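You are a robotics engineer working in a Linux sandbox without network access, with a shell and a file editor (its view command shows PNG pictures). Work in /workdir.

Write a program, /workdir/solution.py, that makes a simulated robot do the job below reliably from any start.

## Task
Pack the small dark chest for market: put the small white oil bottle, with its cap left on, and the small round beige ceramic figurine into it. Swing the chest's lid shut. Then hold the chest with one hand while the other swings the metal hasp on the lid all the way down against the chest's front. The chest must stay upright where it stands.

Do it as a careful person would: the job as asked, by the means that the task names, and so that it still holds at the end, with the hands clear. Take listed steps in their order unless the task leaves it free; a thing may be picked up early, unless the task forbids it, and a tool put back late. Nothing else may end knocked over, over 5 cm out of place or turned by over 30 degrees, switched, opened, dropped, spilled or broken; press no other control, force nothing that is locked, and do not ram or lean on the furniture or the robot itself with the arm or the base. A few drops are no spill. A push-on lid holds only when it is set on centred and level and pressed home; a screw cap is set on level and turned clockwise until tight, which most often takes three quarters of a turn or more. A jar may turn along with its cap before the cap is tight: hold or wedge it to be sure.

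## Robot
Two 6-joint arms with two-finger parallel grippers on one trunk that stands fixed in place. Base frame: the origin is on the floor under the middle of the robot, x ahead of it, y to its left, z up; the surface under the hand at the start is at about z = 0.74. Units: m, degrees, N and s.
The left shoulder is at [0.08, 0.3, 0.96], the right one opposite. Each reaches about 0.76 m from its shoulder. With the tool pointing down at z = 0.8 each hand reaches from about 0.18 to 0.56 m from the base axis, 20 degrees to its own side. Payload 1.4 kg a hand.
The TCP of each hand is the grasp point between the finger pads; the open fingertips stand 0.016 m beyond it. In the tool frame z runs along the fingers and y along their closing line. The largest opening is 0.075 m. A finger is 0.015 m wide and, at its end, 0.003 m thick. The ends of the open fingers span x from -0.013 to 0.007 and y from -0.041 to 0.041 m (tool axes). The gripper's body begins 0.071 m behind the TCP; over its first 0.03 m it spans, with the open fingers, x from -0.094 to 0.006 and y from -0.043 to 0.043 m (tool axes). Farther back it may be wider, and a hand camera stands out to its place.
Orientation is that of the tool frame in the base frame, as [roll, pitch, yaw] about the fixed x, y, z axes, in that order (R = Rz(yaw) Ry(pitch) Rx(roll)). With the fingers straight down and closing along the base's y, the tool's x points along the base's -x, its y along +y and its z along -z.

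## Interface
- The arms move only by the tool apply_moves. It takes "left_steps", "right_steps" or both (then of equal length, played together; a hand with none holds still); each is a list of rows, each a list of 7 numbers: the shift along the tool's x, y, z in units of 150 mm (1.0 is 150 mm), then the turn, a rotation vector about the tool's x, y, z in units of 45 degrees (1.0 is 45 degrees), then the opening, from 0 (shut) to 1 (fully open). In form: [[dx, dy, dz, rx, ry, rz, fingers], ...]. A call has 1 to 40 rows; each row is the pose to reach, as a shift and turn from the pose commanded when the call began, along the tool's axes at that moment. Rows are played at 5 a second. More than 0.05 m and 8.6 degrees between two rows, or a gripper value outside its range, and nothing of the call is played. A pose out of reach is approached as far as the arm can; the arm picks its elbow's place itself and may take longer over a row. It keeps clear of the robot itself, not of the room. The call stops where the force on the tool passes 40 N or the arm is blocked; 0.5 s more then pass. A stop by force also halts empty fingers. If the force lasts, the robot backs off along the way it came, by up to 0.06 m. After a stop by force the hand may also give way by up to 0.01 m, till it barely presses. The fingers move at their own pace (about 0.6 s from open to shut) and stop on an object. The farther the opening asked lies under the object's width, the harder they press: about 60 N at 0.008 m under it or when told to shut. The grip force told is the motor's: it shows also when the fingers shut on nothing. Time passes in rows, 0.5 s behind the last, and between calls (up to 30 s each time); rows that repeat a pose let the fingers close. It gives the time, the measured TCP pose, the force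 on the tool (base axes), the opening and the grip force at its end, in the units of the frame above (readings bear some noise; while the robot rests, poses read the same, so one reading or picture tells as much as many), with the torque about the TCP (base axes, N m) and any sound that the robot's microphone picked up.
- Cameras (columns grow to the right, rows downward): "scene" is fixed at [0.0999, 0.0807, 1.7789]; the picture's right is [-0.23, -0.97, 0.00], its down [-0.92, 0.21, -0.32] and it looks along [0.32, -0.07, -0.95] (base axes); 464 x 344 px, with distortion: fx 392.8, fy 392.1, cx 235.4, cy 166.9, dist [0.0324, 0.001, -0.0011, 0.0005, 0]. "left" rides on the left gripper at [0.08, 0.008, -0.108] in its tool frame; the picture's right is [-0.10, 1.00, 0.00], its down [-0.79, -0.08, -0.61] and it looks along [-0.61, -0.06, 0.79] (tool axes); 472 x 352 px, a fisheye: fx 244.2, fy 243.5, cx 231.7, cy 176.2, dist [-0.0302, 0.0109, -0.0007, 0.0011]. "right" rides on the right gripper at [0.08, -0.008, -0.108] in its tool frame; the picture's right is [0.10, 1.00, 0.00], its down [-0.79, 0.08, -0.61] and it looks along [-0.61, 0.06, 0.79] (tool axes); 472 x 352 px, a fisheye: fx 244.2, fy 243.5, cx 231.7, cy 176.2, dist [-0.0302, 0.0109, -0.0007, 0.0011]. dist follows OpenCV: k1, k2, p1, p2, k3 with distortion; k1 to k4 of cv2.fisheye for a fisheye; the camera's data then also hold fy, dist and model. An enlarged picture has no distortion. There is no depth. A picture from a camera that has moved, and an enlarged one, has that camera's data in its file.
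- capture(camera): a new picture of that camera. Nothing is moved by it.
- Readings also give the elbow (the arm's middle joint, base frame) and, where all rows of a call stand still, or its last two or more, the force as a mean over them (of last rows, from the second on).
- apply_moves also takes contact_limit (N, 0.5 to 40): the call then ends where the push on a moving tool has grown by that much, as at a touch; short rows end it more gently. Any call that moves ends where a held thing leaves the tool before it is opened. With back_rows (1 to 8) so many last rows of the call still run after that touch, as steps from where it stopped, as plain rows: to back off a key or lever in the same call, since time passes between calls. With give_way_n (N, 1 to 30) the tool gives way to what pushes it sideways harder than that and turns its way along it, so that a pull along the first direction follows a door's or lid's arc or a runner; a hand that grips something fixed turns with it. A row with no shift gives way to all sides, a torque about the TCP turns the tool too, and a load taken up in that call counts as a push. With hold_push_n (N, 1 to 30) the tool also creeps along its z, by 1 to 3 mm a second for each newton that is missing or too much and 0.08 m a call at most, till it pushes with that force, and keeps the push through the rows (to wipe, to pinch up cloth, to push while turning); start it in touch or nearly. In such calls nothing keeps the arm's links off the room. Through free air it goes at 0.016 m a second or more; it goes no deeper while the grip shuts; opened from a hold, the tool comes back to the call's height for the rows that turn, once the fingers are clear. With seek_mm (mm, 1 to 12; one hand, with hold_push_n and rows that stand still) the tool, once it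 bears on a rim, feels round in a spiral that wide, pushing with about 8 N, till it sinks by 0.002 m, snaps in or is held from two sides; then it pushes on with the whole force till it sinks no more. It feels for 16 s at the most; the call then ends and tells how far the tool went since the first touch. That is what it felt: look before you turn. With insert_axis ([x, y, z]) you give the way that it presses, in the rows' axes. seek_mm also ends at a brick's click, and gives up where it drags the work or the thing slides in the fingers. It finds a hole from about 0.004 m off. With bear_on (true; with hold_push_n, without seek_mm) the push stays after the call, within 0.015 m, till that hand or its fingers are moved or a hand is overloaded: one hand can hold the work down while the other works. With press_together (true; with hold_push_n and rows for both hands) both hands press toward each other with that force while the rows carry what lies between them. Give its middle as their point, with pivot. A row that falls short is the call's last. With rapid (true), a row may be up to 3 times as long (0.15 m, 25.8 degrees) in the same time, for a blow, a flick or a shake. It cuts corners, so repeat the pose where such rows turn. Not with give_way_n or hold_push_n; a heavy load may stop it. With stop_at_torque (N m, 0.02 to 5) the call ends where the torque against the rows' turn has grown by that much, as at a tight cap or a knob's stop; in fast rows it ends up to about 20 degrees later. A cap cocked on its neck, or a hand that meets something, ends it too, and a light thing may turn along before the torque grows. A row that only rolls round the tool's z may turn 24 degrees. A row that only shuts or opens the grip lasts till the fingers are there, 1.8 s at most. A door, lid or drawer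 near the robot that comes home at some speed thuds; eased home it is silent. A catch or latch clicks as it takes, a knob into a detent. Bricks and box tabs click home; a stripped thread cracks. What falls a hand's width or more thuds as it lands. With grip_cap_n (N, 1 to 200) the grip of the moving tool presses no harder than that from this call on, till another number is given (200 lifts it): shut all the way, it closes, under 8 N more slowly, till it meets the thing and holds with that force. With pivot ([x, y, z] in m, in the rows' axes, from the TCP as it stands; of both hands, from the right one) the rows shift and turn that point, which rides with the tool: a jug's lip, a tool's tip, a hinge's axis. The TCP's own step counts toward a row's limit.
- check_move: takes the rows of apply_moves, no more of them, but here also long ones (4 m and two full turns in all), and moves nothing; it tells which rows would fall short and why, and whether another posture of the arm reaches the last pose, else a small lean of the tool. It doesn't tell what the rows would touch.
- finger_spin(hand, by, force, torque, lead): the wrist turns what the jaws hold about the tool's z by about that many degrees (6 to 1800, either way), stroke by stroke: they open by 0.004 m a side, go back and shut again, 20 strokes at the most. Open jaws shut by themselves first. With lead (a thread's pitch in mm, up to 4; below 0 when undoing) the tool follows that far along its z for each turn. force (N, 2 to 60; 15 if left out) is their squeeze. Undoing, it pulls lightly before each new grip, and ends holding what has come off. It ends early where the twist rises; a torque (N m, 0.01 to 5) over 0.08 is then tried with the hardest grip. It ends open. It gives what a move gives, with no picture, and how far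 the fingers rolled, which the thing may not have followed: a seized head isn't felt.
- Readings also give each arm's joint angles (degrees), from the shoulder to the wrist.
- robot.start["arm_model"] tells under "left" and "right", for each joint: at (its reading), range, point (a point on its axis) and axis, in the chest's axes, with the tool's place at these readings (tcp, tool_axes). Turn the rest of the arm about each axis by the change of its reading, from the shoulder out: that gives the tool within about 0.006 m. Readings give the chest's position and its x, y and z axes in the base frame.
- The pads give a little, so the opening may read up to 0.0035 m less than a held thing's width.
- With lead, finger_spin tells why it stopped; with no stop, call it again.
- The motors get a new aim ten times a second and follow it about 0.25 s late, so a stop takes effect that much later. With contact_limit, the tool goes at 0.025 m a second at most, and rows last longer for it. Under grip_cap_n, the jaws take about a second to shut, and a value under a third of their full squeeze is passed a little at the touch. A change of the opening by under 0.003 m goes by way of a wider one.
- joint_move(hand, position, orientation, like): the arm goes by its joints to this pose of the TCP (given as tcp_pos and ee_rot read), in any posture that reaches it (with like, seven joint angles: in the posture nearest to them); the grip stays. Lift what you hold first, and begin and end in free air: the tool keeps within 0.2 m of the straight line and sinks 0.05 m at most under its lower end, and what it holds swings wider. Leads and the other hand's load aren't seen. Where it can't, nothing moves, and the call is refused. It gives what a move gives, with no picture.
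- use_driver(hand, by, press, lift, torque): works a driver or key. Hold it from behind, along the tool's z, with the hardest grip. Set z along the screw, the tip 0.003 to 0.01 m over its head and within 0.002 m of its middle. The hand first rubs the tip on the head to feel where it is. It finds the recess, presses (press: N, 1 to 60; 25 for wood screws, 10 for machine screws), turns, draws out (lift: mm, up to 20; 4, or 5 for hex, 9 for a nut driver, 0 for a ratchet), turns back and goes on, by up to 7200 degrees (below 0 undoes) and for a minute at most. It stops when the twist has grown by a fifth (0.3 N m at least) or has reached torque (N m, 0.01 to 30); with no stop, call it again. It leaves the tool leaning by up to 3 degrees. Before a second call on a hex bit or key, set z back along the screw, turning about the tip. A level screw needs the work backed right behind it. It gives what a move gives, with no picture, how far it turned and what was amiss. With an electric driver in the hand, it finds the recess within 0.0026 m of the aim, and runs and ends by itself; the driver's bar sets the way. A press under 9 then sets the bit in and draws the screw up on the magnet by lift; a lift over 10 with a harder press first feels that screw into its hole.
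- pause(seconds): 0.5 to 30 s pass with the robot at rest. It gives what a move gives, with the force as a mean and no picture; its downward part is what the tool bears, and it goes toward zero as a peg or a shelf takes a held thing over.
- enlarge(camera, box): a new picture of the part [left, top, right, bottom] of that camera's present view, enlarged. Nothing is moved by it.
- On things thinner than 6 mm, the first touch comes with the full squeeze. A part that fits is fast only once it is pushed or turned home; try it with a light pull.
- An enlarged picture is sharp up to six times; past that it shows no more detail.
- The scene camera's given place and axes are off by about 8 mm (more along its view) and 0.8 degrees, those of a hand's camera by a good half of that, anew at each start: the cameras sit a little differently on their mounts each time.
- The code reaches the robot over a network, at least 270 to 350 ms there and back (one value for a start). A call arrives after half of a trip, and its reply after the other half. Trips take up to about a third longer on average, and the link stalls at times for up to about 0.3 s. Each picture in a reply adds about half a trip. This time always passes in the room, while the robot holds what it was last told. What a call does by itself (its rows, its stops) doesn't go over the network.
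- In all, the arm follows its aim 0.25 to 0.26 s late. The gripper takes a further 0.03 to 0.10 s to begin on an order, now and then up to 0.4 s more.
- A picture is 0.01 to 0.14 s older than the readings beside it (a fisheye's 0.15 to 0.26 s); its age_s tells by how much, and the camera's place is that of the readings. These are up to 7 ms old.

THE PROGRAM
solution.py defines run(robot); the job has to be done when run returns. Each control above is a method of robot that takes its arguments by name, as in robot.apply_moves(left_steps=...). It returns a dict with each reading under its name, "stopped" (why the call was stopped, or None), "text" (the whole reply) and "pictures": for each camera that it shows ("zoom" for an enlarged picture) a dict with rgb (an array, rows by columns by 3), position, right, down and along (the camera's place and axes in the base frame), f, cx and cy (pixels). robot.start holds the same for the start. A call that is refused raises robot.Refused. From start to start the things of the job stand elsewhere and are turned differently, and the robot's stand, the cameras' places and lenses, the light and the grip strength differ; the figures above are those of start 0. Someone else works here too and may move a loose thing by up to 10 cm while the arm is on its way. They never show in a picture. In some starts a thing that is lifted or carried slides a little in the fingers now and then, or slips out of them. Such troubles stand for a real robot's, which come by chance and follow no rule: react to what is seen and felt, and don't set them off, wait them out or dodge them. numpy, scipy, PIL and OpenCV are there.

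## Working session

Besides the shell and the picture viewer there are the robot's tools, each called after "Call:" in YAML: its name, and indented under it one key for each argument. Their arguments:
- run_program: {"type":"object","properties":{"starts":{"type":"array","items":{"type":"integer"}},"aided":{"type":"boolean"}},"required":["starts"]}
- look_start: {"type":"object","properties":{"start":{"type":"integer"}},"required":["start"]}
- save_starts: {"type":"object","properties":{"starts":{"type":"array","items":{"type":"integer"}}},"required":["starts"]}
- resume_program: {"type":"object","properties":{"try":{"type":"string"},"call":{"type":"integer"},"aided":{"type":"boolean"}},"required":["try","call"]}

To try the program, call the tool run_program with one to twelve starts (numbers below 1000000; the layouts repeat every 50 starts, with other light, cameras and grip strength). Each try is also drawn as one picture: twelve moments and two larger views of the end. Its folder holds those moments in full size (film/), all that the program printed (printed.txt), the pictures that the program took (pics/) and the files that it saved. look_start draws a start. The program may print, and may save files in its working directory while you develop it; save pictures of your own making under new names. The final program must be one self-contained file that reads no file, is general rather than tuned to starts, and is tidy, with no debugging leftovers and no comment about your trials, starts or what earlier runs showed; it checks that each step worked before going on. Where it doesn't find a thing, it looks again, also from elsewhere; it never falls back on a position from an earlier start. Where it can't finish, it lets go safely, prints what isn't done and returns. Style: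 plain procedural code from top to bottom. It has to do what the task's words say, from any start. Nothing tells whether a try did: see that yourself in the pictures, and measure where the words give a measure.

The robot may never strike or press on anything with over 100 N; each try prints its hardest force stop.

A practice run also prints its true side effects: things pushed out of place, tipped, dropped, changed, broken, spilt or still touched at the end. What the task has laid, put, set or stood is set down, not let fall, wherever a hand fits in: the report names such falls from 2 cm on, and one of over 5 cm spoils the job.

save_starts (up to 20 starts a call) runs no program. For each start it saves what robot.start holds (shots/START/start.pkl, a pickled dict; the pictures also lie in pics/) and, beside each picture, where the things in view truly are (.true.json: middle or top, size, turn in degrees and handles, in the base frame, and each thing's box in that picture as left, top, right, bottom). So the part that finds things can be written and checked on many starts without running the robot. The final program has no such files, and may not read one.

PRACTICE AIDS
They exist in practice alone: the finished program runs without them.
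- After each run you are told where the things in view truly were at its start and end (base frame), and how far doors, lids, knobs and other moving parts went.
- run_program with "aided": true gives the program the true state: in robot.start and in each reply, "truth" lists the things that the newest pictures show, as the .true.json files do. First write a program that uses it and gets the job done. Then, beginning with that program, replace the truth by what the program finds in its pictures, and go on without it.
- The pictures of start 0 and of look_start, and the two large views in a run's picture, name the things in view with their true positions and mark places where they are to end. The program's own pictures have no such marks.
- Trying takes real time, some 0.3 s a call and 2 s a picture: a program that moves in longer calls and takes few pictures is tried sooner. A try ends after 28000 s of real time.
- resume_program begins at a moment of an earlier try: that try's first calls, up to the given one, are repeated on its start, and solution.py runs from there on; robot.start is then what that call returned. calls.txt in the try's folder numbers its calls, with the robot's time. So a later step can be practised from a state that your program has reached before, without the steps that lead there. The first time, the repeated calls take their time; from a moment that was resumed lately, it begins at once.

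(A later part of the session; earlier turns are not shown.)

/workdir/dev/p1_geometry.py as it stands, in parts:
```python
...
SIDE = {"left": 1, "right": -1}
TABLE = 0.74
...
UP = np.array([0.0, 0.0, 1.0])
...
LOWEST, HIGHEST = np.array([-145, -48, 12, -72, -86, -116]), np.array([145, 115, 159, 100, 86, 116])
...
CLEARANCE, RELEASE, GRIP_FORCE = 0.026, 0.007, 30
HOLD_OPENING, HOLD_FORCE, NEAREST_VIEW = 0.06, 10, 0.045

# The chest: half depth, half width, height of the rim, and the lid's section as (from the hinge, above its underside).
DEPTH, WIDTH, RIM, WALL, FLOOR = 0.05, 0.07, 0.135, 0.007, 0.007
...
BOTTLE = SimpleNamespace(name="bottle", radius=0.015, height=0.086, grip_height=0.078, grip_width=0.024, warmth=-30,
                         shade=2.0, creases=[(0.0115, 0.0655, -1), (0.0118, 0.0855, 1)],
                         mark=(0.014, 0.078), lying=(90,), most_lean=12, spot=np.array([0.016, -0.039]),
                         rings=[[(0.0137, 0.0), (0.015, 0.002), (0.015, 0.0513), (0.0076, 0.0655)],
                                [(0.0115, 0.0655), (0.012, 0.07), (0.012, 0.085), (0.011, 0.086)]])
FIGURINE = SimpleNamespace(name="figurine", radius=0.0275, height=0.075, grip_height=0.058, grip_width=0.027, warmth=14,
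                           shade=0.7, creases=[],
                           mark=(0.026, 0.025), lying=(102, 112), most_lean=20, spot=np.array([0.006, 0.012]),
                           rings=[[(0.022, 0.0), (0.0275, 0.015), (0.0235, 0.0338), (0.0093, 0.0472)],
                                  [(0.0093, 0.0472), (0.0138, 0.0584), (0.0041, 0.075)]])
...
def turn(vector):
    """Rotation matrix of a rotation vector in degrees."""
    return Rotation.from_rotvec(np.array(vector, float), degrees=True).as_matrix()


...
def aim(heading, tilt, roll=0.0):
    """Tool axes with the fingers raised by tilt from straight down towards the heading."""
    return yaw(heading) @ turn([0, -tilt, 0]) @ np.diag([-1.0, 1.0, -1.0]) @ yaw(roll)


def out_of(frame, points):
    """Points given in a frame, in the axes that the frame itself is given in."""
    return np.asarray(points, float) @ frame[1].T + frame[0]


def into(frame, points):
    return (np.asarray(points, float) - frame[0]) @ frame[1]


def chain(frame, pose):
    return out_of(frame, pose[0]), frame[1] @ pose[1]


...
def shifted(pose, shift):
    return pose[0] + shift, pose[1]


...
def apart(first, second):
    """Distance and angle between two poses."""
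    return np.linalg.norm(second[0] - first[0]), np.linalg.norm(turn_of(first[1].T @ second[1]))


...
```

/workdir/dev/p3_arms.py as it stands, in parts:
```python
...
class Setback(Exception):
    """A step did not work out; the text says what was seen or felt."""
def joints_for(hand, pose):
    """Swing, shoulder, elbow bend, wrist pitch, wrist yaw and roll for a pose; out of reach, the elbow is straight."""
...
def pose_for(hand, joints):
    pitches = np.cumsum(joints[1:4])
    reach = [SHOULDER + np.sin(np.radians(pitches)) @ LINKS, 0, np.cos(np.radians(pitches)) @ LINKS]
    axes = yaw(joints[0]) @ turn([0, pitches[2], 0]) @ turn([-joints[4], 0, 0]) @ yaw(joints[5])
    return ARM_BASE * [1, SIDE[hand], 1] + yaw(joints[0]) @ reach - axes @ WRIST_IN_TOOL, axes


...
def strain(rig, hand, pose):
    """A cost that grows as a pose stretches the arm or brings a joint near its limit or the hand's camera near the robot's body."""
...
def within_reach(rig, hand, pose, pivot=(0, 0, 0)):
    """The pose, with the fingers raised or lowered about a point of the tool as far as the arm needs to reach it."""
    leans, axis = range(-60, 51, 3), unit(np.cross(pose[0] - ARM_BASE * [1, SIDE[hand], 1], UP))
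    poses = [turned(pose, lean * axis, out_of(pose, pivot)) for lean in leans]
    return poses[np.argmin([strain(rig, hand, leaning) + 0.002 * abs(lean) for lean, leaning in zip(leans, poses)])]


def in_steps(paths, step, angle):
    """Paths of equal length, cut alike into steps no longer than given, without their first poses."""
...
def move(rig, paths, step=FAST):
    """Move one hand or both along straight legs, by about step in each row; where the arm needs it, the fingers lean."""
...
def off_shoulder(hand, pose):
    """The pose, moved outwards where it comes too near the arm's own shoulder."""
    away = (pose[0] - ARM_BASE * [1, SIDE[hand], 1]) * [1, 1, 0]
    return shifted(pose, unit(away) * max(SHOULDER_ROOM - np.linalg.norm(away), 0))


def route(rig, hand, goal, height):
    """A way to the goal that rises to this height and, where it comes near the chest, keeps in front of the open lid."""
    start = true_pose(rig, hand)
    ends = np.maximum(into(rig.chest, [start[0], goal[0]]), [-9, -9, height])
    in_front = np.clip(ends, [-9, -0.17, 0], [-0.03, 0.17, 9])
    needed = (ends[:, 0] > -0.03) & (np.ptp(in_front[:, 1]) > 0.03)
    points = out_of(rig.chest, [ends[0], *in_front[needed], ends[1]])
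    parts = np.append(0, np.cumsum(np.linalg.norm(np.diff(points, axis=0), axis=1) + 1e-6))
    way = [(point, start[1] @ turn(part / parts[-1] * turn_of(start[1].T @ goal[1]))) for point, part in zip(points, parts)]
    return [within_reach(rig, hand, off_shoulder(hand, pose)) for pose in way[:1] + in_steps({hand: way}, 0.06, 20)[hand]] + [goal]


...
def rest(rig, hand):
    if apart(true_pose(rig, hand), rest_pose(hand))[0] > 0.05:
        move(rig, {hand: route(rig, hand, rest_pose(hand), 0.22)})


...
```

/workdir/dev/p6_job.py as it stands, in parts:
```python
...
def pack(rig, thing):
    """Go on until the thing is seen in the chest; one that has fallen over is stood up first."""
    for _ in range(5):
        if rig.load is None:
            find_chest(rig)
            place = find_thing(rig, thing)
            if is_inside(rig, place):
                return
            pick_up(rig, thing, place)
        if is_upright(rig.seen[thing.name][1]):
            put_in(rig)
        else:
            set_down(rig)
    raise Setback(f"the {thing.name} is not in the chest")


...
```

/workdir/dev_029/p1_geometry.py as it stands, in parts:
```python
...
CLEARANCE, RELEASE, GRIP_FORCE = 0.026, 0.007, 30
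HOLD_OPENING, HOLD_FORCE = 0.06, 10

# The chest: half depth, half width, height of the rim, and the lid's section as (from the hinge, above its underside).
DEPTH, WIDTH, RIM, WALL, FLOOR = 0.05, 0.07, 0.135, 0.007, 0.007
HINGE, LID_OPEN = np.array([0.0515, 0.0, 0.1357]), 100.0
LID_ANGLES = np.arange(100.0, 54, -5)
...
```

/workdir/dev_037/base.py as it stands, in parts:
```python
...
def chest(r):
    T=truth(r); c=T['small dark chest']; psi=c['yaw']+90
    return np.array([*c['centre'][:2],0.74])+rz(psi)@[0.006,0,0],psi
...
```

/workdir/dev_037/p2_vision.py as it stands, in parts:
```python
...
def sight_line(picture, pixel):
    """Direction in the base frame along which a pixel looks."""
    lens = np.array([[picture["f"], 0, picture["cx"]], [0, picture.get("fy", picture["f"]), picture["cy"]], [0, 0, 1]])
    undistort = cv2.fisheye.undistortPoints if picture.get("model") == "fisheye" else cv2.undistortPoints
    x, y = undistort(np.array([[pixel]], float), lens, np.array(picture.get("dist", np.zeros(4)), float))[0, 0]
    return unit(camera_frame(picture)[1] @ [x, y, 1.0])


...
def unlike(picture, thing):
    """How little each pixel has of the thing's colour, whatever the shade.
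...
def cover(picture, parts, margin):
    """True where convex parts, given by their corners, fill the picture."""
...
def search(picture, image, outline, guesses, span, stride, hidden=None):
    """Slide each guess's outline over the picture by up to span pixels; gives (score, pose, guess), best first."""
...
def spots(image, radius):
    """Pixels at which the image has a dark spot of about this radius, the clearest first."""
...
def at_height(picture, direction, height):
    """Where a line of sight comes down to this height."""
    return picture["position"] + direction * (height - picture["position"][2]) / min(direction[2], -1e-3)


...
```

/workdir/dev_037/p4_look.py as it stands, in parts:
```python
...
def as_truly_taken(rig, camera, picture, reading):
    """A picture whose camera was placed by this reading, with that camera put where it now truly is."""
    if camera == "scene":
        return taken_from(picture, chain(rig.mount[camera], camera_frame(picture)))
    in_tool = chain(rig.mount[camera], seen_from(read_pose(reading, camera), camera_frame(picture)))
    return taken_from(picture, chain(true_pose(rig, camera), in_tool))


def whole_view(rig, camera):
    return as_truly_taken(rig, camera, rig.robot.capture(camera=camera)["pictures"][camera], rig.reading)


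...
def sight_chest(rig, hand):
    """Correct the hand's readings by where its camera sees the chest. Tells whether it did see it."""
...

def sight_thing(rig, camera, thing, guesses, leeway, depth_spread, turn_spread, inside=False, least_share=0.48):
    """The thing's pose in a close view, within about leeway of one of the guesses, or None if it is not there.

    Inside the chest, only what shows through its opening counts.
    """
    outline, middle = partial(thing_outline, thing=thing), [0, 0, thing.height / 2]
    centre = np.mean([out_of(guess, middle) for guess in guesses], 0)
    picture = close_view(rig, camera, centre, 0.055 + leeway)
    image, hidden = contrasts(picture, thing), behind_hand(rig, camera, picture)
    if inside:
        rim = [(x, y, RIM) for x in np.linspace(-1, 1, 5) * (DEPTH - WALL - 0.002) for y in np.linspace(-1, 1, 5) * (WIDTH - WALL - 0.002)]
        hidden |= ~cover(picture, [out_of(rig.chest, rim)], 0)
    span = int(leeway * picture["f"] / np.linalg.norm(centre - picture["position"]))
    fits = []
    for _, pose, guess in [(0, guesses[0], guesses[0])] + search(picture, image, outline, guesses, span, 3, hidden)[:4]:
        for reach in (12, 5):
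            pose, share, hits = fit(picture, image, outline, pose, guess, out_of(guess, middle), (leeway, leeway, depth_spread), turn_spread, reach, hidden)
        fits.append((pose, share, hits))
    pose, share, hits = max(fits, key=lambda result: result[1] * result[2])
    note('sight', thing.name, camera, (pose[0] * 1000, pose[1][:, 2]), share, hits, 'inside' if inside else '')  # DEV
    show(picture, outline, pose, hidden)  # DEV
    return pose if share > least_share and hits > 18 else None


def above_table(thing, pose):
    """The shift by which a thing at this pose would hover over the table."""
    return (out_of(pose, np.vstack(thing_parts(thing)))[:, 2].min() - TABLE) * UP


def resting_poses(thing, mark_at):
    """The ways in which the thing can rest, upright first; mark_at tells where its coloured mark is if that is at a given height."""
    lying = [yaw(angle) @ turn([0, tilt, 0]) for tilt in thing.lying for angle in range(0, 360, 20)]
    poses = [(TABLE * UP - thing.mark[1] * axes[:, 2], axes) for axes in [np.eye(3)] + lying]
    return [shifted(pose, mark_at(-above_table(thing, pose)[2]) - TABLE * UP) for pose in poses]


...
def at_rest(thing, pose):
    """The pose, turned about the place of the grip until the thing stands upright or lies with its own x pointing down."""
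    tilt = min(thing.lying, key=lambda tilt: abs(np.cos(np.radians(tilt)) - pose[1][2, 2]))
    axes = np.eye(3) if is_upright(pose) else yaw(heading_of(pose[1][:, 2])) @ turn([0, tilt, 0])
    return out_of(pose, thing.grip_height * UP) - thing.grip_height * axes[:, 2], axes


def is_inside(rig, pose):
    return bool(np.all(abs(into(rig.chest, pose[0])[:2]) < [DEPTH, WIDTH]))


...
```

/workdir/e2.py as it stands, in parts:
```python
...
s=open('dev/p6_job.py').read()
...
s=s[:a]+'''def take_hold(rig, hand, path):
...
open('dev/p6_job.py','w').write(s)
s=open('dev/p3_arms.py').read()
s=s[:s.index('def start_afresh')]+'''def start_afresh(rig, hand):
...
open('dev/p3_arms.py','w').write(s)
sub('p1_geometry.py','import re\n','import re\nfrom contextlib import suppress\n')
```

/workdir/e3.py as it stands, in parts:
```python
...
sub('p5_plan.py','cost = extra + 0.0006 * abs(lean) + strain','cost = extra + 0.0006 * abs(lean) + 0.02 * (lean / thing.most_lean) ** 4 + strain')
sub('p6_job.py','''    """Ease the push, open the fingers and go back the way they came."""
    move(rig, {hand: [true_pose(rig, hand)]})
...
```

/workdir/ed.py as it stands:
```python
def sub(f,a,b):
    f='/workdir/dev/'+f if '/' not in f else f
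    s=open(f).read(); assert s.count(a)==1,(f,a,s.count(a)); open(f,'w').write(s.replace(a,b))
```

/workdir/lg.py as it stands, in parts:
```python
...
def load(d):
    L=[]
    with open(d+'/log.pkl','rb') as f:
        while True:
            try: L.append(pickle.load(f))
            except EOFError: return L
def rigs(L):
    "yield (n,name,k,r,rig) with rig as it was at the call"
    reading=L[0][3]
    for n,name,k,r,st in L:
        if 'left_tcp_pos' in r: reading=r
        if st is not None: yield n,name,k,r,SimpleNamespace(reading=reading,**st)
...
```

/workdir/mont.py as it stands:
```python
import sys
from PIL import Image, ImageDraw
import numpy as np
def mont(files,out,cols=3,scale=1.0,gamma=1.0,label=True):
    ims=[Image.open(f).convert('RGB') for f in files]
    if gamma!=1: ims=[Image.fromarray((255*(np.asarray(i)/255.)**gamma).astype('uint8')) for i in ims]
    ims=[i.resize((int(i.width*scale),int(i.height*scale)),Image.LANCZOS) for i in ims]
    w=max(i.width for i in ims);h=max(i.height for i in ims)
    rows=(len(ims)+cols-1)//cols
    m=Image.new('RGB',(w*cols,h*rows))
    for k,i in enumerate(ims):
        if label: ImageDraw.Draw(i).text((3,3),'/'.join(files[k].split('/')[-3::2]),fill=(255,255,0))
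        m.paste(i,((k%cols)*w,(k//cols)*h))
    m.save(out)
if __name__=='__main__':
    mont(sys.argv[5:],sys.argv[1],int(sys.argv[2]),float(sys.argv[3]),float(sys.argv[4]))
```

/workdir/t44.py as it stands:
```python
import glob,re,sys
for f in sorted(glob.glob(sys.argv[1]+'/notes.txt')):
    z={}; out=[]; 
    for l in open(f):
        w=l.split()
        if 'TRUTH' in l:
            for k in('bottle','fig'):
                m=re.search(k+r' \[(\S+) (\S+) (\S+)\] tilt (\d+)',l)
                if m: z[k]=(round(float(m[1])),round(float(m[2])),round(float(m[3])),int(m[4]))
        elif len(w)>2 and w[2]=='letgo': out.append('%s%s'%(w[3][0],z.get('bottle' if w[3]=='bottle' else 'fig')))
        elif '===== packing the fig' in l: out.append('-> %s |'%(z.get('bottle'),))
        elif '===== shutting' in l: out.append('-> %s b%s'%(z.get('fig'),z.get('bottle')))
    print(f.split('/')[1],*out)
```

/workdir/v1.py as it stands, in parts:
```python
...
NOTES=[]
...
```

```bash
cd /workdir && cat > t45.py <<'EOF'
import glob,re,sys,numpy as np
rows=[]
for f in sorted(glob.glob('runs/0[234]*/notes.txt')):
    L=open(f,errors='ignore').read().splitlines(); T={}; C=None
    for i,l in enumerate(L):
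        w=l.split()
        if 'TRUTH' in l:
            m=re.search(r'chest \[(\S+) (\S+) \S+\] yaw (\S+)',l)
            if m: C=[float(x) for x in m.groups()]
            for k in('bottle','fig'):
                m=re.search(k+r' \[(\S+) (\S+) (\S+)\] tilt (\d+)',l)
                if m: T[k[:3]]=np.array([float(x) for x in m.groups()])
        m=re.match(r'(\d+) t\d+ sight (bottle|figurine) (\w+) \(\[(.*?)\] \[(.*?)\]\) (\S+) (\S+) ?(\w*)',l)
        if m and C and m[2][:3] in T:
            p=np.array(m[4].split(),float); z=np.array(m[5].split(),float); c=p+z*(41 if m[2]=='bottle' else 33)
            a=np.radians(C[2]); t=T[m[2][:3]]; tp=np.array([C[0]+np.cos(a)*t[0]-np.sin(a)*t[1],C[1]+np.sin(a)*t[0]+np.cos(a)*t[1],740+t[2]])
            e=np.linalg.norm((c-tp)[:2]); rows.append((m[2],m[3]=='scene',m[8],e,float(m[6]),float(m[7]),f.split('/')[1],m[1],t[3],abs(t[0])<50 and abs(t[1])<70,z[2]>.7))
for nm in('bottle','figurine'):
  for ins in('inside',''):
    for sc in(True,False):
        R=[r for r in rows if r[0]==nm and r[1]==sc and r[2]==ins]
        good=sorted([r for r in R if r[3]<25 and (r[8]<45)==r[10]],key=lambda r:r[4]); bad=sorted([r for r in R if r[3]>=25],key=lambda r:-r[4])
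        print(nm,ins,'scene' if sc else 'hand',len(good),len(bad))
        print('   good',*['%.2f/%.0f(%s@%s t%d)'%(r[4],r[5],r[6].replace('_start','s'),r[7],r[8]) for r in good[:6]])
        print('   bad ',*['%.2f/%.0f(%s@%s e%.0f%s%s)'%(r[4],r[5],r[6].replace('_start','s'),r[7],r[3],' in'*bool(r[9]),' up'*bool(r[10])) for r in bad[:8]])
EOF
python3 t45.py
```

```text
bottle inside scene 55 25
   good 0.27/24(029s26@46 t0) 0.31/24(039s86@42 t0) 0.39/25(041s60@28 t0) 0.62/31(022s8@45 t0) 0.66/33(021s15@45 t0) 0.67/55(023s18@52 t0)
   bad  0.81/47(036s6@54 e28 in up) 0.61/34(041s58@63 e32 in up) 0.50/34(041s60@29 e34 in) 0.47/52(041s75@97 e61 in) 0.45/50(039s86@43 e47 in) 0.44/49(041s75@58 e169) 0.43/48(041s75@31 e161) 0.43/46(029s26@47 e41 in)
bottle inside hand 5 20
   good 0.52/47(041s70@68 t0) 0.60/47(029s26@81 t0) 0.69/42(041s75@107 t0) 0.69/58(039s86@76 t0) 0.81/50(029s25@67 t0)
   bad  0.52/56(041s57@75 e438) 0.37/32(041s57@39 e564) 0.36/38(041s57@63 e545) 0.35/28(041s70@57 e178 in) 0.32/29(039s86@53 e98 in) 0.32/30(041s57@50 e424 up) 0.32/29(029s26@70 e136 in) 0.32/30(041s57@62 e520 up)
bottle  scene 119 99
   good 0.48/27(022s36@5 t0) 0.54/30(022s36@23 t0) 0.55/31(022s8@13 t0) 0.59/33(037s36@10 t0) 0.60/43(029s23@5 t0) 0.63/54(039s73@6 t0)
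   bad  0.91/53(036s6@17 e25 up) 0.84/57(041s58@31 e30 up) 0.81/63(023s33@5 e26 up) 0.81/56(041s58@10 e30 up) 0.79/62(023s33@10 e25 up) 0.77/54(041s58@5 e30 up) 0.67/48(021s16@46 e54 in up) 0.65/43(021s11@43 e111 in up)
bottle  hand 323 73
   good 0.54/45(041s62@44 t89) 0.55/40(041s62@78 t1) 0.55/41(029s30@26 t2) 0.56/40(029s24@27 t2) 0.56/58(029s26@16 t0) 0.56/42(022s12@24 t3)
   bad  0.90/61(041s58@42 e27 up) 0.87/60(041s58@48 e31 in up) 0.84/80(023s33@13 e27 up) 0.83/58(041s58@22 e28 up) 0.81/87(023s33@15 e26 up) 0.77/84(023s33@17 e25 up) 0.77/78(036s6@20 e27 up) 0.75/74(041s58@13 e31 up)
figurine inside scene 58 64
   good 0.37/15(021s17@98 t0) 0.44/21(039s89@104 t0) 0.49/20(029s24@93 t0) 0.51/21(022s17@95 t0) 0.59/30(039s86@117 t0) 0.60/23(023s22@95 t0)
   bad  0.72/35(036s6@106 e28 in up) 0.48/26(041s70@91 e171) 0.39/24(041s62@122 e212) 0.37/16(041s65@53 e51 in up) 0.37/22(036s39@235 e328) 0.35/21(036s39@102 e328) 0.35/21(036s39@78 e328) 0.35/20(036s39@196 e328)
figurine inside hand 1 155
   good 0.67/14(039s89@115 t0)
   bad  0.86/22(039s89@116 e40 in) 0.73/12(036s39@203 e331) 0.68/13(036s39@241 e332) 0.63/11(036s39@85 e331) 0.63/12(036s39@162 e308) 0.61/14(036s39@249 e307) 0.60/13(036s39@273 e306) 0.55/10(036s39@131 e352)
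figurine  scene 152 51
   good 0.46/44(036s39@174 t112) 0.46/43(036s39@198 t112) 0.47/45(036s39@104 t112) 0.48/45(036s39@261 t112) 0.49/45(036s39@150 t112) 0.57/39(039s86@80 t0)
   bad  0.93/56(036s6@57 e28 up) 0.93/56(036s6@14 e28 up) 0.93/56(036s6@66 e28 up) 0.87/51(023s33@47 e26 up) 0.85/50(023s33@7 e26 up) 0.83/69(041s58@7 e35 up) 0.80/65(041s58@66 e35 up) 0.34/32(041s57@261 e17038)
figurine  hand 384 107
   good 0.20/19(036s39@231 t112) 0.20/20(036s39@192 t112) 0.25/25(036s39@255 t112) 0.26/26(036s39@121 t112) 0.28/28(036s39@98 t112) 0.30/8(041s75@144 t101)
   bad  0.93/74(039s23@65 e26 up) 0.92/66(023s33@70 e27 in up) 0.89/66(023s33@60 e29 up) 0.89/70(036s6@85 e26 in up) 0.86/65(041s58@77 e32 up) 0.84/53(023s33@50 e27 up) 0.82/74(037s53@51 e27 up) 0.76/74(039s23@58 e26 up)
```

```bash
cd /workdir && python3 mont.py m.png 5 0.55 1 runs/041_start57/v075.jpg runs/041_start58/v089.jpg runs/041_start70/v091.jpg runs/041_start75/v058.jpg runs/041_start81/v030.jpg runs/041_start81/v035.jpg runs/041_start60/v028.jpg runs/041_start60/v029.jpg runs/039_start86/v042.jpg runs/039_start89/v104.jpg runs/039_start89/v115.jpg runs/039_start89/v116.jpg runs/041_start75/v097.jpg runs/041_start70/v068.jpg runs/041_start65/v053.jpg; python3 -c "
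from PIL import Image; print(Image.open('/workdir/m.png').size)"
```

```text
(1295, 777)
```

View /workdir/m.png

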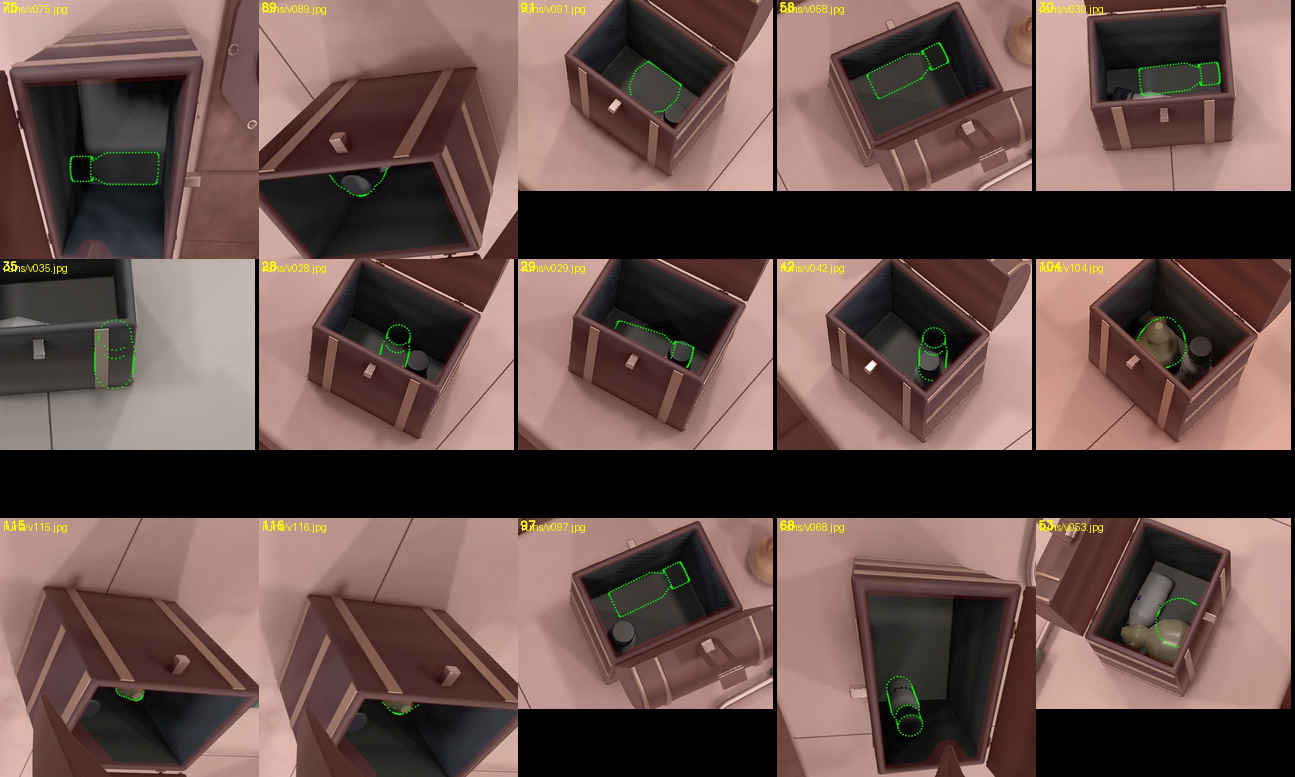

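```bash
cd /workdir && grep -B7 -A3 "does not reach" runs/041_start62/notes.txt | grep -v lids | cut -c1-200; python3 t44.py 'runs/041*' | cut -c1-200; grep -B12 -A22 "no longer" runs/041_start75/notes.txt | grep -v "lids\|scene chest" | cut -c1-150
```

```text
140 t317 go right [-1.2 -1.0 -3.5] 0.571 0
141 t319       TRUTH fig [-125.0 124.0 38.0] tilt 2
141 t319 go right [-0.0 0.5 3.0] 0.272 0
141 t319 letgo figurine
142 t321       TRUTH fig [-124.0 124.0 37.0] tilt 0
144 t324 sight chest right [-0.8 0.1 3.0] [0.928 0.481 0.209] 0.861 167
145 t330 SOUND right hand out of reach, approached as far as the arm can: row 13 (row 13: joint 6 at its end (1 is at the shoulder); short by 0.008 m and 6.0 degrees)
145 t330 !!!!! packing the figurine a move ended early: the right hand does not reach that far
147 t334 SOUND right hand out of reach, approached as far as the arm can: row 11 (row 11: joint 6 at its end (1 is at the shoulder); short by 0.01 m and 9.0 degrees)
147 t334 !!!!! packing the figurine a move ended early: the right hand does not reach that far
152 t346 scene chest [517.6 -83.2 740.0] -0.276 0.906 100
153 t346 sight figurine scene ([524.3 -80.4 746.9] [-0.011 -0.005 1.000]) 0.332 13 inside
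041_start57 -> (-23, 477, -725, 90) |
041_start58 b(3, -31, 52, 4) -> (2, -28, 48, 0) | -> (11264, -12780, -60722, 62) b(2, -28, 48, 0)
041_start60 -> (-10, -34, 48, 0) | -> (5, 34, 44, 0) b(-10, -35, 48, 0)
041_start62 b(-46, -174, 42, 4) b(19, -32, 62, 1) -> (19, -32, 48, 0) | f(-125, 124, 38, 2) f(7, 14, 55, 0) -> (8, 14, 44, 0) b(19, -32, 48, 0)
041_start65 -> (25, -2, 22, 90) | -> (0, 28, 40, 75) b(26, -2, 22, 91)
041_start70 -> (-15, -47, 48, 0) | f(7, 12, 52, 4) -> (13, 14, 44, 0) b(-15, -47, 48, 0)
041_start75 b(-40, -159, 42, 1) b(17, -32, 58, 2) -> (17, -40, 48, 0) | f(-107, 145, 40, 8) f(7, 12, 57, 4) -> (14, 12, 44, 0) b(16, -41, 48, 0)
041_start81 -> (-10, 12, 22, 90) | -> (9538, -13990, -60726, 68) b(-10, 12, 22, 90)
159 t358 sight figurine scene ([468.7 231.9 747.1] [0.004 -0.000 1.000]) 0.266 16 inside
160 t358 sight figurine scene ([464.0 225.8 776.3] [0.312 -0.933 -0.180]) 0.264 24.2 inside
162 t358 sight figurine scene ([379.9 357.8 739.0] [0.003 -0.004 1.000]) 0.924 64.7 
162 t358 plan grip figurine left 0.0178 [5.1 12.8 124.0 17.9 16.7 -31.3] 40.2 30
164 t381 sight chest left [-5.2 -5.2 -5.7] [0.095 0.704 -0.214] 0.901 131
165 t381 sight figurine left ([381.3 358.7 738.1] [0.012 0.005 1.000]) 0.839 73 
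165 t381 plan grip figurine left 0.0223 [10.4 11.4 126.8 11.9 0.0 -0.0] 10.4 30
166 t394       TRUTH fig [-29.9 154.7 37.0] tilt 0
166 t394 go left [-0.580 -0.170 -1.407] 0.238 0
167 t394 sight figurine left ([384.2 356.9 746.2] [0.004 0.019 1.000]) 0.0942 9.32 
167 t394 !!!!! packing the figurine the figurine is no longer where it was seen
172 t401 sight figurine scene ([468.7 231.8 747.1] [-0.000 -0.005 1.000]) 0.292 17.5 inside
173 t401 sight figurine scene ([464.2 225.8 777.1] [0.308 -0.932 -0.193]) 0.275 25.3 inside
175 t401 sight figurine scene ([459.3 356.7 738.6] [-0.000 0.004 1.000]) 0.835 49.3 
175 t401 plan grip figurine left 0.0208 [8.1 24.5 107.7 17.8 -0.0 0.0] 8.11 30
177 t423 sight chest left [0.3 2.1 -1.1] [-0.374 -0.023 0.180] 0.777 182
178 t423 sight figurine left ([460.5 357.7 738.9] [0.017 -0.007 1.000]) 0.776 66.7 
178 t423 plan grip figurine left 0.0558 [8.1 24.8 107.1 18.1 0.0 -0.0] 8.12 30
179 t433 go left [-0.331 -0.524 -0.005] 0.183 0
180 t433 sight figurine left ([458.2 357.7 742.6] [0.037 -0.004 0.999]) 0.776 75.3 
181 t436 go left [0.040 -0.121 -1.300] 0.166 0
182 t436 sight figurine left ([457.2 358.3 743.1] [0.039 0.001 0.999]) 0.763 74 
184 t439 go left [-0.637 -0.082 -0.854] 0.254 1
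185 t443       TRUTH fig [-30.8 153.6 38.0] tilt 1
185 t443 gripped 0.0253 [26.7 0.4 53.7] [-0.530 -0.006 -0.848]
186 t445       TRUTH fig [-35.8 153.3 60.0] tilt 2
187 t445 sight figurine left ([451.7 356.7 766.2] [0.059 0.010 0.998]) 0.852 63.9 
187 t445 held [0.814 -0.250 1.033] [-0.532 0.003 -0.847] 0.0253
188 t452       TRUTH fig [2.2 11.6 208.0] tilt 1
189 t452       TRUTH fig [2.1 12.6 208.0] tilt 1
189 t452 sight chest left [1.136 -1.254 -1.721] [0.503 0.376 -0.164] 0.914 101
```

```bash
cd /workdir && python3 - <<'EOF'
from lg import *
L=load('runs/041_start62')
m=L[0][3]['arm_model']['right']
print([ (j['at'],j['range']) for j in (m['joints'] if isinstance(m,dict) and 'joints' in m else m)])
for n,name,k,r,rig in rigs(L):
    if n in(143,145,146,147,149,150) and 'right_steps' in k:
        print(n,r['right_joint angles'],[l for l in r['text'].split('\n') if 'allow' in l])
        for row in k['right_steps'][:16:3]+k['right_steps'][-1:]:
            Q=chain(rig.command['right'],(np.array(row[:3])*.15,turn(np.array(row[3:6])*45))); print('    ',joints_for('right',Q).round(1))
EOF
```

```text
Traceback (most recent call last):
  File "<stdin>", line 4, in <module>
TypeError: string indices must be integers, not 'str'
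```

```bash
cd /workdir && cat > t46.py <<'EOF'
from lg import *
L=load('runs/041_start62')
m=L[0][3]['arm_model']['right']
print(str(m)[:900])
for n,name,k,r,rig in rigs(L):
    if n in(143,145,146,147,149,150) and 'right_steps' in k:
        print(n,r['right_joint angles'],[l for l in r['text'].split('\n') if 'allow' in l])
        print('   roll',[round(joints_for('right',chain(rig.command['right'],(np.array(row[:3])*.15,turn(np.array(row[3:6])*45))))[5]) for row in k['right_steps']])
EOF
python3 t46.py
```

```text
{'at': [0.24, 26.8, 0.0, 93.26, 59.82, 90.3, -0.34], 'range': [[-148.0, 173.0], [-88.0, 118.0], [0.0, 0.0], [2.0, 175.0], [-88.0, 88.0], [2.0, 178.0], [-118.0, 118.0]], 'point': [[0.06, -0.3, -0.0409], [0.08, -0.2999, 0.0], [0.08, -0.2999, 0.0], [0.199, -0.2994, 0.2356], [0.4411, -0.2984, 0.1648], [0.4808, -0.2982, 0.0909], [0.4413, -0.2986, 0.0555]], 'axis': [[0.0, 0.0, 1.0], [-0.0043, 1.0, 0.0], [0.0, 0.0, 0.0], [-0.0043, 1.0, 0.0], [-0.0043, 1.0, 0.0], [-1.0, -0.0043, -0.0019], [0.002, -0.0052, -1.0]], 'slides': [False, False, False, False, False, False, False], 'tcp': [0.3976, -0.2997, -0.0756], 'tool_axes': [[-0.9999, -0.0102, -0.0019], [-0.0102, 0.9999, -0.0052], [0.002, -0.0052, -1.0]]}
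143 [66.2, 50.9, 0.0, 71.6, 61.4, 142.7, -85.3] ["right joints allow a turn about the tool's z of: [210.0, -30.0]"]
   roll [-85, -85, -85, -85, -85, -85, -85, -85, -85, -85, -85]
145 [52.7, -15.8, 0.0, 140.6, 31.8, 129.4, -117.2] ["right joints allow a turn about the tool's z of: [250.0, 0.0]"]
   roll [-85, -85, -94, -102, -110, -116, -116, -116, -116, -116, -116, -116, -123, -130, -137, -145, -153, -162, -171, 180, 169, 159, 148, 137, 127, 116, 116, 116, 116, 116, 116, 116, 116, 116, 116, 116, 116, 116, 116]
147 [32.1, -47.9, 0.0, 155.4, 35.2, 115.3, -117.8] ["right joints allow a turn about the tool's z of: [260.0, 0.0]"]
   roll [-116, -116, -116, -116, -116, -116, -116, -116, -116, -119, -123, -129, -136, -144, -154, -166, -179, 168, 155, 143, 133, 124, 116, 117, 117, 117, 116, 117, 118, 118, 118, 117, 117, 116, 116, 116, 116, 116, 116]
149 [-52.4, -7.7, 0.0, 114.6, 54.8, 89.6, -9.3] ["right joints allow a turn about the tool's z of: [130.0, -110.0]"]
   roll [-116, -116, -113, -109, -104, -100, -96, -92, -88, -84, -80, -77, -73, -70, -67, -64, -60, -57, -54, -52, -49, -46, -44, -41, -39, -37, -34, -32, -30, -28, -25, -23, -21, -19, -16, -14, -11, -9, -9]
150 [-52.4, -7.7, 0.0, 114.6, 54.8, 89.6, -9.3] ["right joints allow a turn about the tool's z of: [130.0, -110.0]"]
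   roll [-9, -9]
```

```bash
cd /workdir && cat > e4.py <<'EOF'
from ed import sub
sub('p3_arms.py','''    return [within_reach(rig, hand, off_shoulder(hand, pose)) for pose in way[:1] + in_steps({hand: way}, 0.06, 20)[hand]] + [goal]
''','''    way = way[:1] + in_steps({hand: way}, 0.06, 20)[hand]
    if max(abs(joints_for(hand, pose)[5]) for pose in way) > HIGHEST[5] + 20:  # The shortest turn would wind the wrist past its stop.
        joints = np.linspace(joints_for(hand, start), joints_for(hand, goal), len(way))
        way = [(pose[0], pose_for(hand, row)[1]) for pose, row in zip(way, joints)]
    return [within_reach(rig, hand, off_shoulder(hand, pose)) for pose in way] + [goal]
''')
sub('p4_look.py','''def sight_thing(rig,''','''def through_opening(rig, picture):
    """True where the picture looks into the open chest."""
    rim = [(x, y, RIM) for x in np.linspace(-1, 1, 5) * (DEPTH - WALL - 0.002) for y in np.linspace(-1, 1, 5) * (WIDTH - WALL - 0.002)]
    return cover(picture, [out_of(rig.chest, rim)], 0)


def sight_thing(rig,''')
sub('p4_look.py','''        rim = [(x, y, RIM) for x in np.linspace(-1, 1, 5) * (DEPTH - WALL - 0.002) for y in np.linspace(-1, 1, 5) * (WIDTH - WALL - 0.002)]
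        hidden |= ~cover(picture, [out_of(rig.chest, rim)], 0)
''','''        hidden |= ~through_opening(rig, picture)
''')
s=open('dev/p4_look.py').read()
a=s.index('def is_inside(')
s=s[:a]+'''def is_inside(rig, thing, pose):
    return bool(np.all(abs(into(rig.chest, out_of(pose, thing.height / 2 * UP))[:2]) < [DEPTH + 0.008, WIDTH + 0.008]))


def look_where_put(rig, camera, thing):
    """The thing's pose if one camera sees it standing where it was let go in the chest, or None."""
    spot = out_of(rig.seen[thing.name][1], thing.height / 2 * UP)
    return sight_thing(rig, camera, thing, [(np.array([*spot[:2], TABLE + FLOOR]), np.eye(3))], 0.015, 0.003, 3, inside=True)


def look_inside(rig, camera, thing):
    """The thing's pose anywhere in the open chest as one camera sees it, or None."""
    guesses = resting_poses(thing, lambda height: out_of(rig.chest, [0, 0, FLOOR + height]))
    pose = sight_thing(rig, camera, thing, guesses[:1], 0.05, 0.003, 3, inside=True, least_share=SURE_SHARE)
    return pose or sight_thing(rig, camera, thing, guesses[1:], 0.05, 0.005, (5, 5, 8), inside=True, least_share=SURE_SHARE)


def look_for(rig, camera, thing):
    """The thing's pose on the table as one camera sees it, or None."""
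    picture = whole_view(rig, camera)
    distance, opening = picture["position"][2] - TABLE - thing.mark[1], through_opening(rig, picture)
    checked = 0
    for pixel in spots(unlike(picture, thing), thing.mark[0] * picture["f"] / distance):
        guesses = resting_poses(thing, lambda height: at_height(picture, sight_line(picture, pixel), TABLE + height))
        on_table = 0.2 < guesses[0][0][0] < 0.8 and apart(guesses[0], rig.chest)[0] < 0.45
        if on_table and not is_inside(rig, thing, guesses[0]) and not opening[pixel[1], pixel[0]] and checked < 6:
            checked += 1
            pose = sight_thing(rig, camera, thing, guesses, 0.02, 0.012, (1, 1, 8), least_share=SURE_SHARE)
            if pose and not is_inside(rig, thing, pose):
                return at_rest(thing, shifted(pose, -above_table(thing, pose)))
    return None


def find_thing(rig, thing):
    """Look for the thing with the scene camera, then with the hands' cameras from a few places; once lifted, it may be in the chest."""
    was_put_in = thing.name in rig.seen and is_inside(rig, *rig.seen[thing.name])

    def look(camera):
        return ((was_put_in and look_where_put(rig, camera, thing)) or look_for(rig, camera, thing)
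                or (thing.name in rig.lifted and look_inside(rig, camera, thing)))

    pose = look("scene")
    for hand, place, heading in [(hand, (x, y * side, 0.22), -turn_in * side) for x, y, turn_in in ((-0.01, 0.0, 80), (-0.1, 0.17, 0), (0.0, 0.26, 0))
                                 for hand, side in SIDE.items()]:
        if pose:
            break
        view = within_reach(rig, hand, chain(rig.chest, (np.array(place), aim(heading, 0))))
        if strain(rig, hand, view) < 0.5:
            move(rig, {hand: route(rig, hand, view, 0.22)})
            sight_chest(rig, hand)
            pose = look(hand)
            rest(rig, hand)
    if pose:
        rig.seen[thing.name] = thing, pose
        rig.first_seen.setdefault(thing.name, pose[0])
    elif was_put_in:
        print(f"the {thing.name} was let go in the chest and is nowhere outside it, but the walls hide it")
    else:
        raise Setback(f"the {thing.name} is not to be seen")
    return rig.seen[thing.name][1]
'''
open('dev/p4_look.py','w').write(s)
sub('p6_job.py','if is_inside(rig, place):','if is_inside(rig, thing, place):')
sub('p1_geometry.py','HOLD_OPENING, HOLD_FORCE, NEAREST_VIEW = 0.06, 10, 0.045\n','''HOLD_OPENING, HOLD_FORCE = 0.06, 10

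# Looking: how near the chest a hand's camera still shows it whole, and how much of a thing's outline must be found.
NEAREST_VIEW, LIKELY_SHARE, SURE_SHARE = 0.045, 0.48, 0.55
''')
sub('p4_look.py','least_share=0.48','least_share=LIKELY_SHARE')
EOF
python3 e4.py && python3 build.py && cat > t47.py <<'EOF'
from lg import *
import glob
out=[]
for d in sorted(glob.glob('runs/03[679]_*'))+sorted(glob.glob('runs/029_*')):
    L=load(d); S=[]
    try:
        with open(d+'/sights.pkl','rb') as f:
            while True:
                try: S.append(pickle.load(f))
                except EOFError: break
    except FileNotFoundError: continue
    R={n:(r,rig) for n,name,k,r,rig in rigs(L)}; done=set(); line=d[5:]
    for n,a,k in S:
        th=BOTTLE if a[1].name=='bottle' else FIGURINE
        if k.get('inside') and a[0]=='scene' and th.name not in done and is_inside(R[n][1],th,R[n][1].seen[th.name][1]):
            done.add(th.name); r,rig=R[n]
            close_view=lambda rig,c,*_: as_truly_taken(rig,c,r['pictures']['zoom'],rig.reading)
            look_where_put(rig,'scene',th); N=NOTES[-1]
            line+=' %s%.2f/%.0f'%(th.name[0],N[4],N[5])+('!' if N[4]<.48 or N[5]<=18 else '')+'(%.0f)'%np.linalg.norm(N[3][0][:2]-1000*rig.seen[th.name][1][0][:2])
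    out.append(line)
print('; '.join(out))
EOF
python3 t47.py
```

```text
1387 linesTraceback (most recent call last):
  File "/workdir/t47.py", line 18, in <module>
    look_where_put(rig,'scene',th); N=NOTES[-1]
    ~~~~~~~~~~~~~~^^^^^^^^^^^^^^^^
  File "<string>", line 805, in look_where_put
  File "<string>", line 759, in sight_thing
  File "<string>", line 618, in close_view
AttributeError: 'types.SimpleNamespace' object has no attribute 'robot'
```

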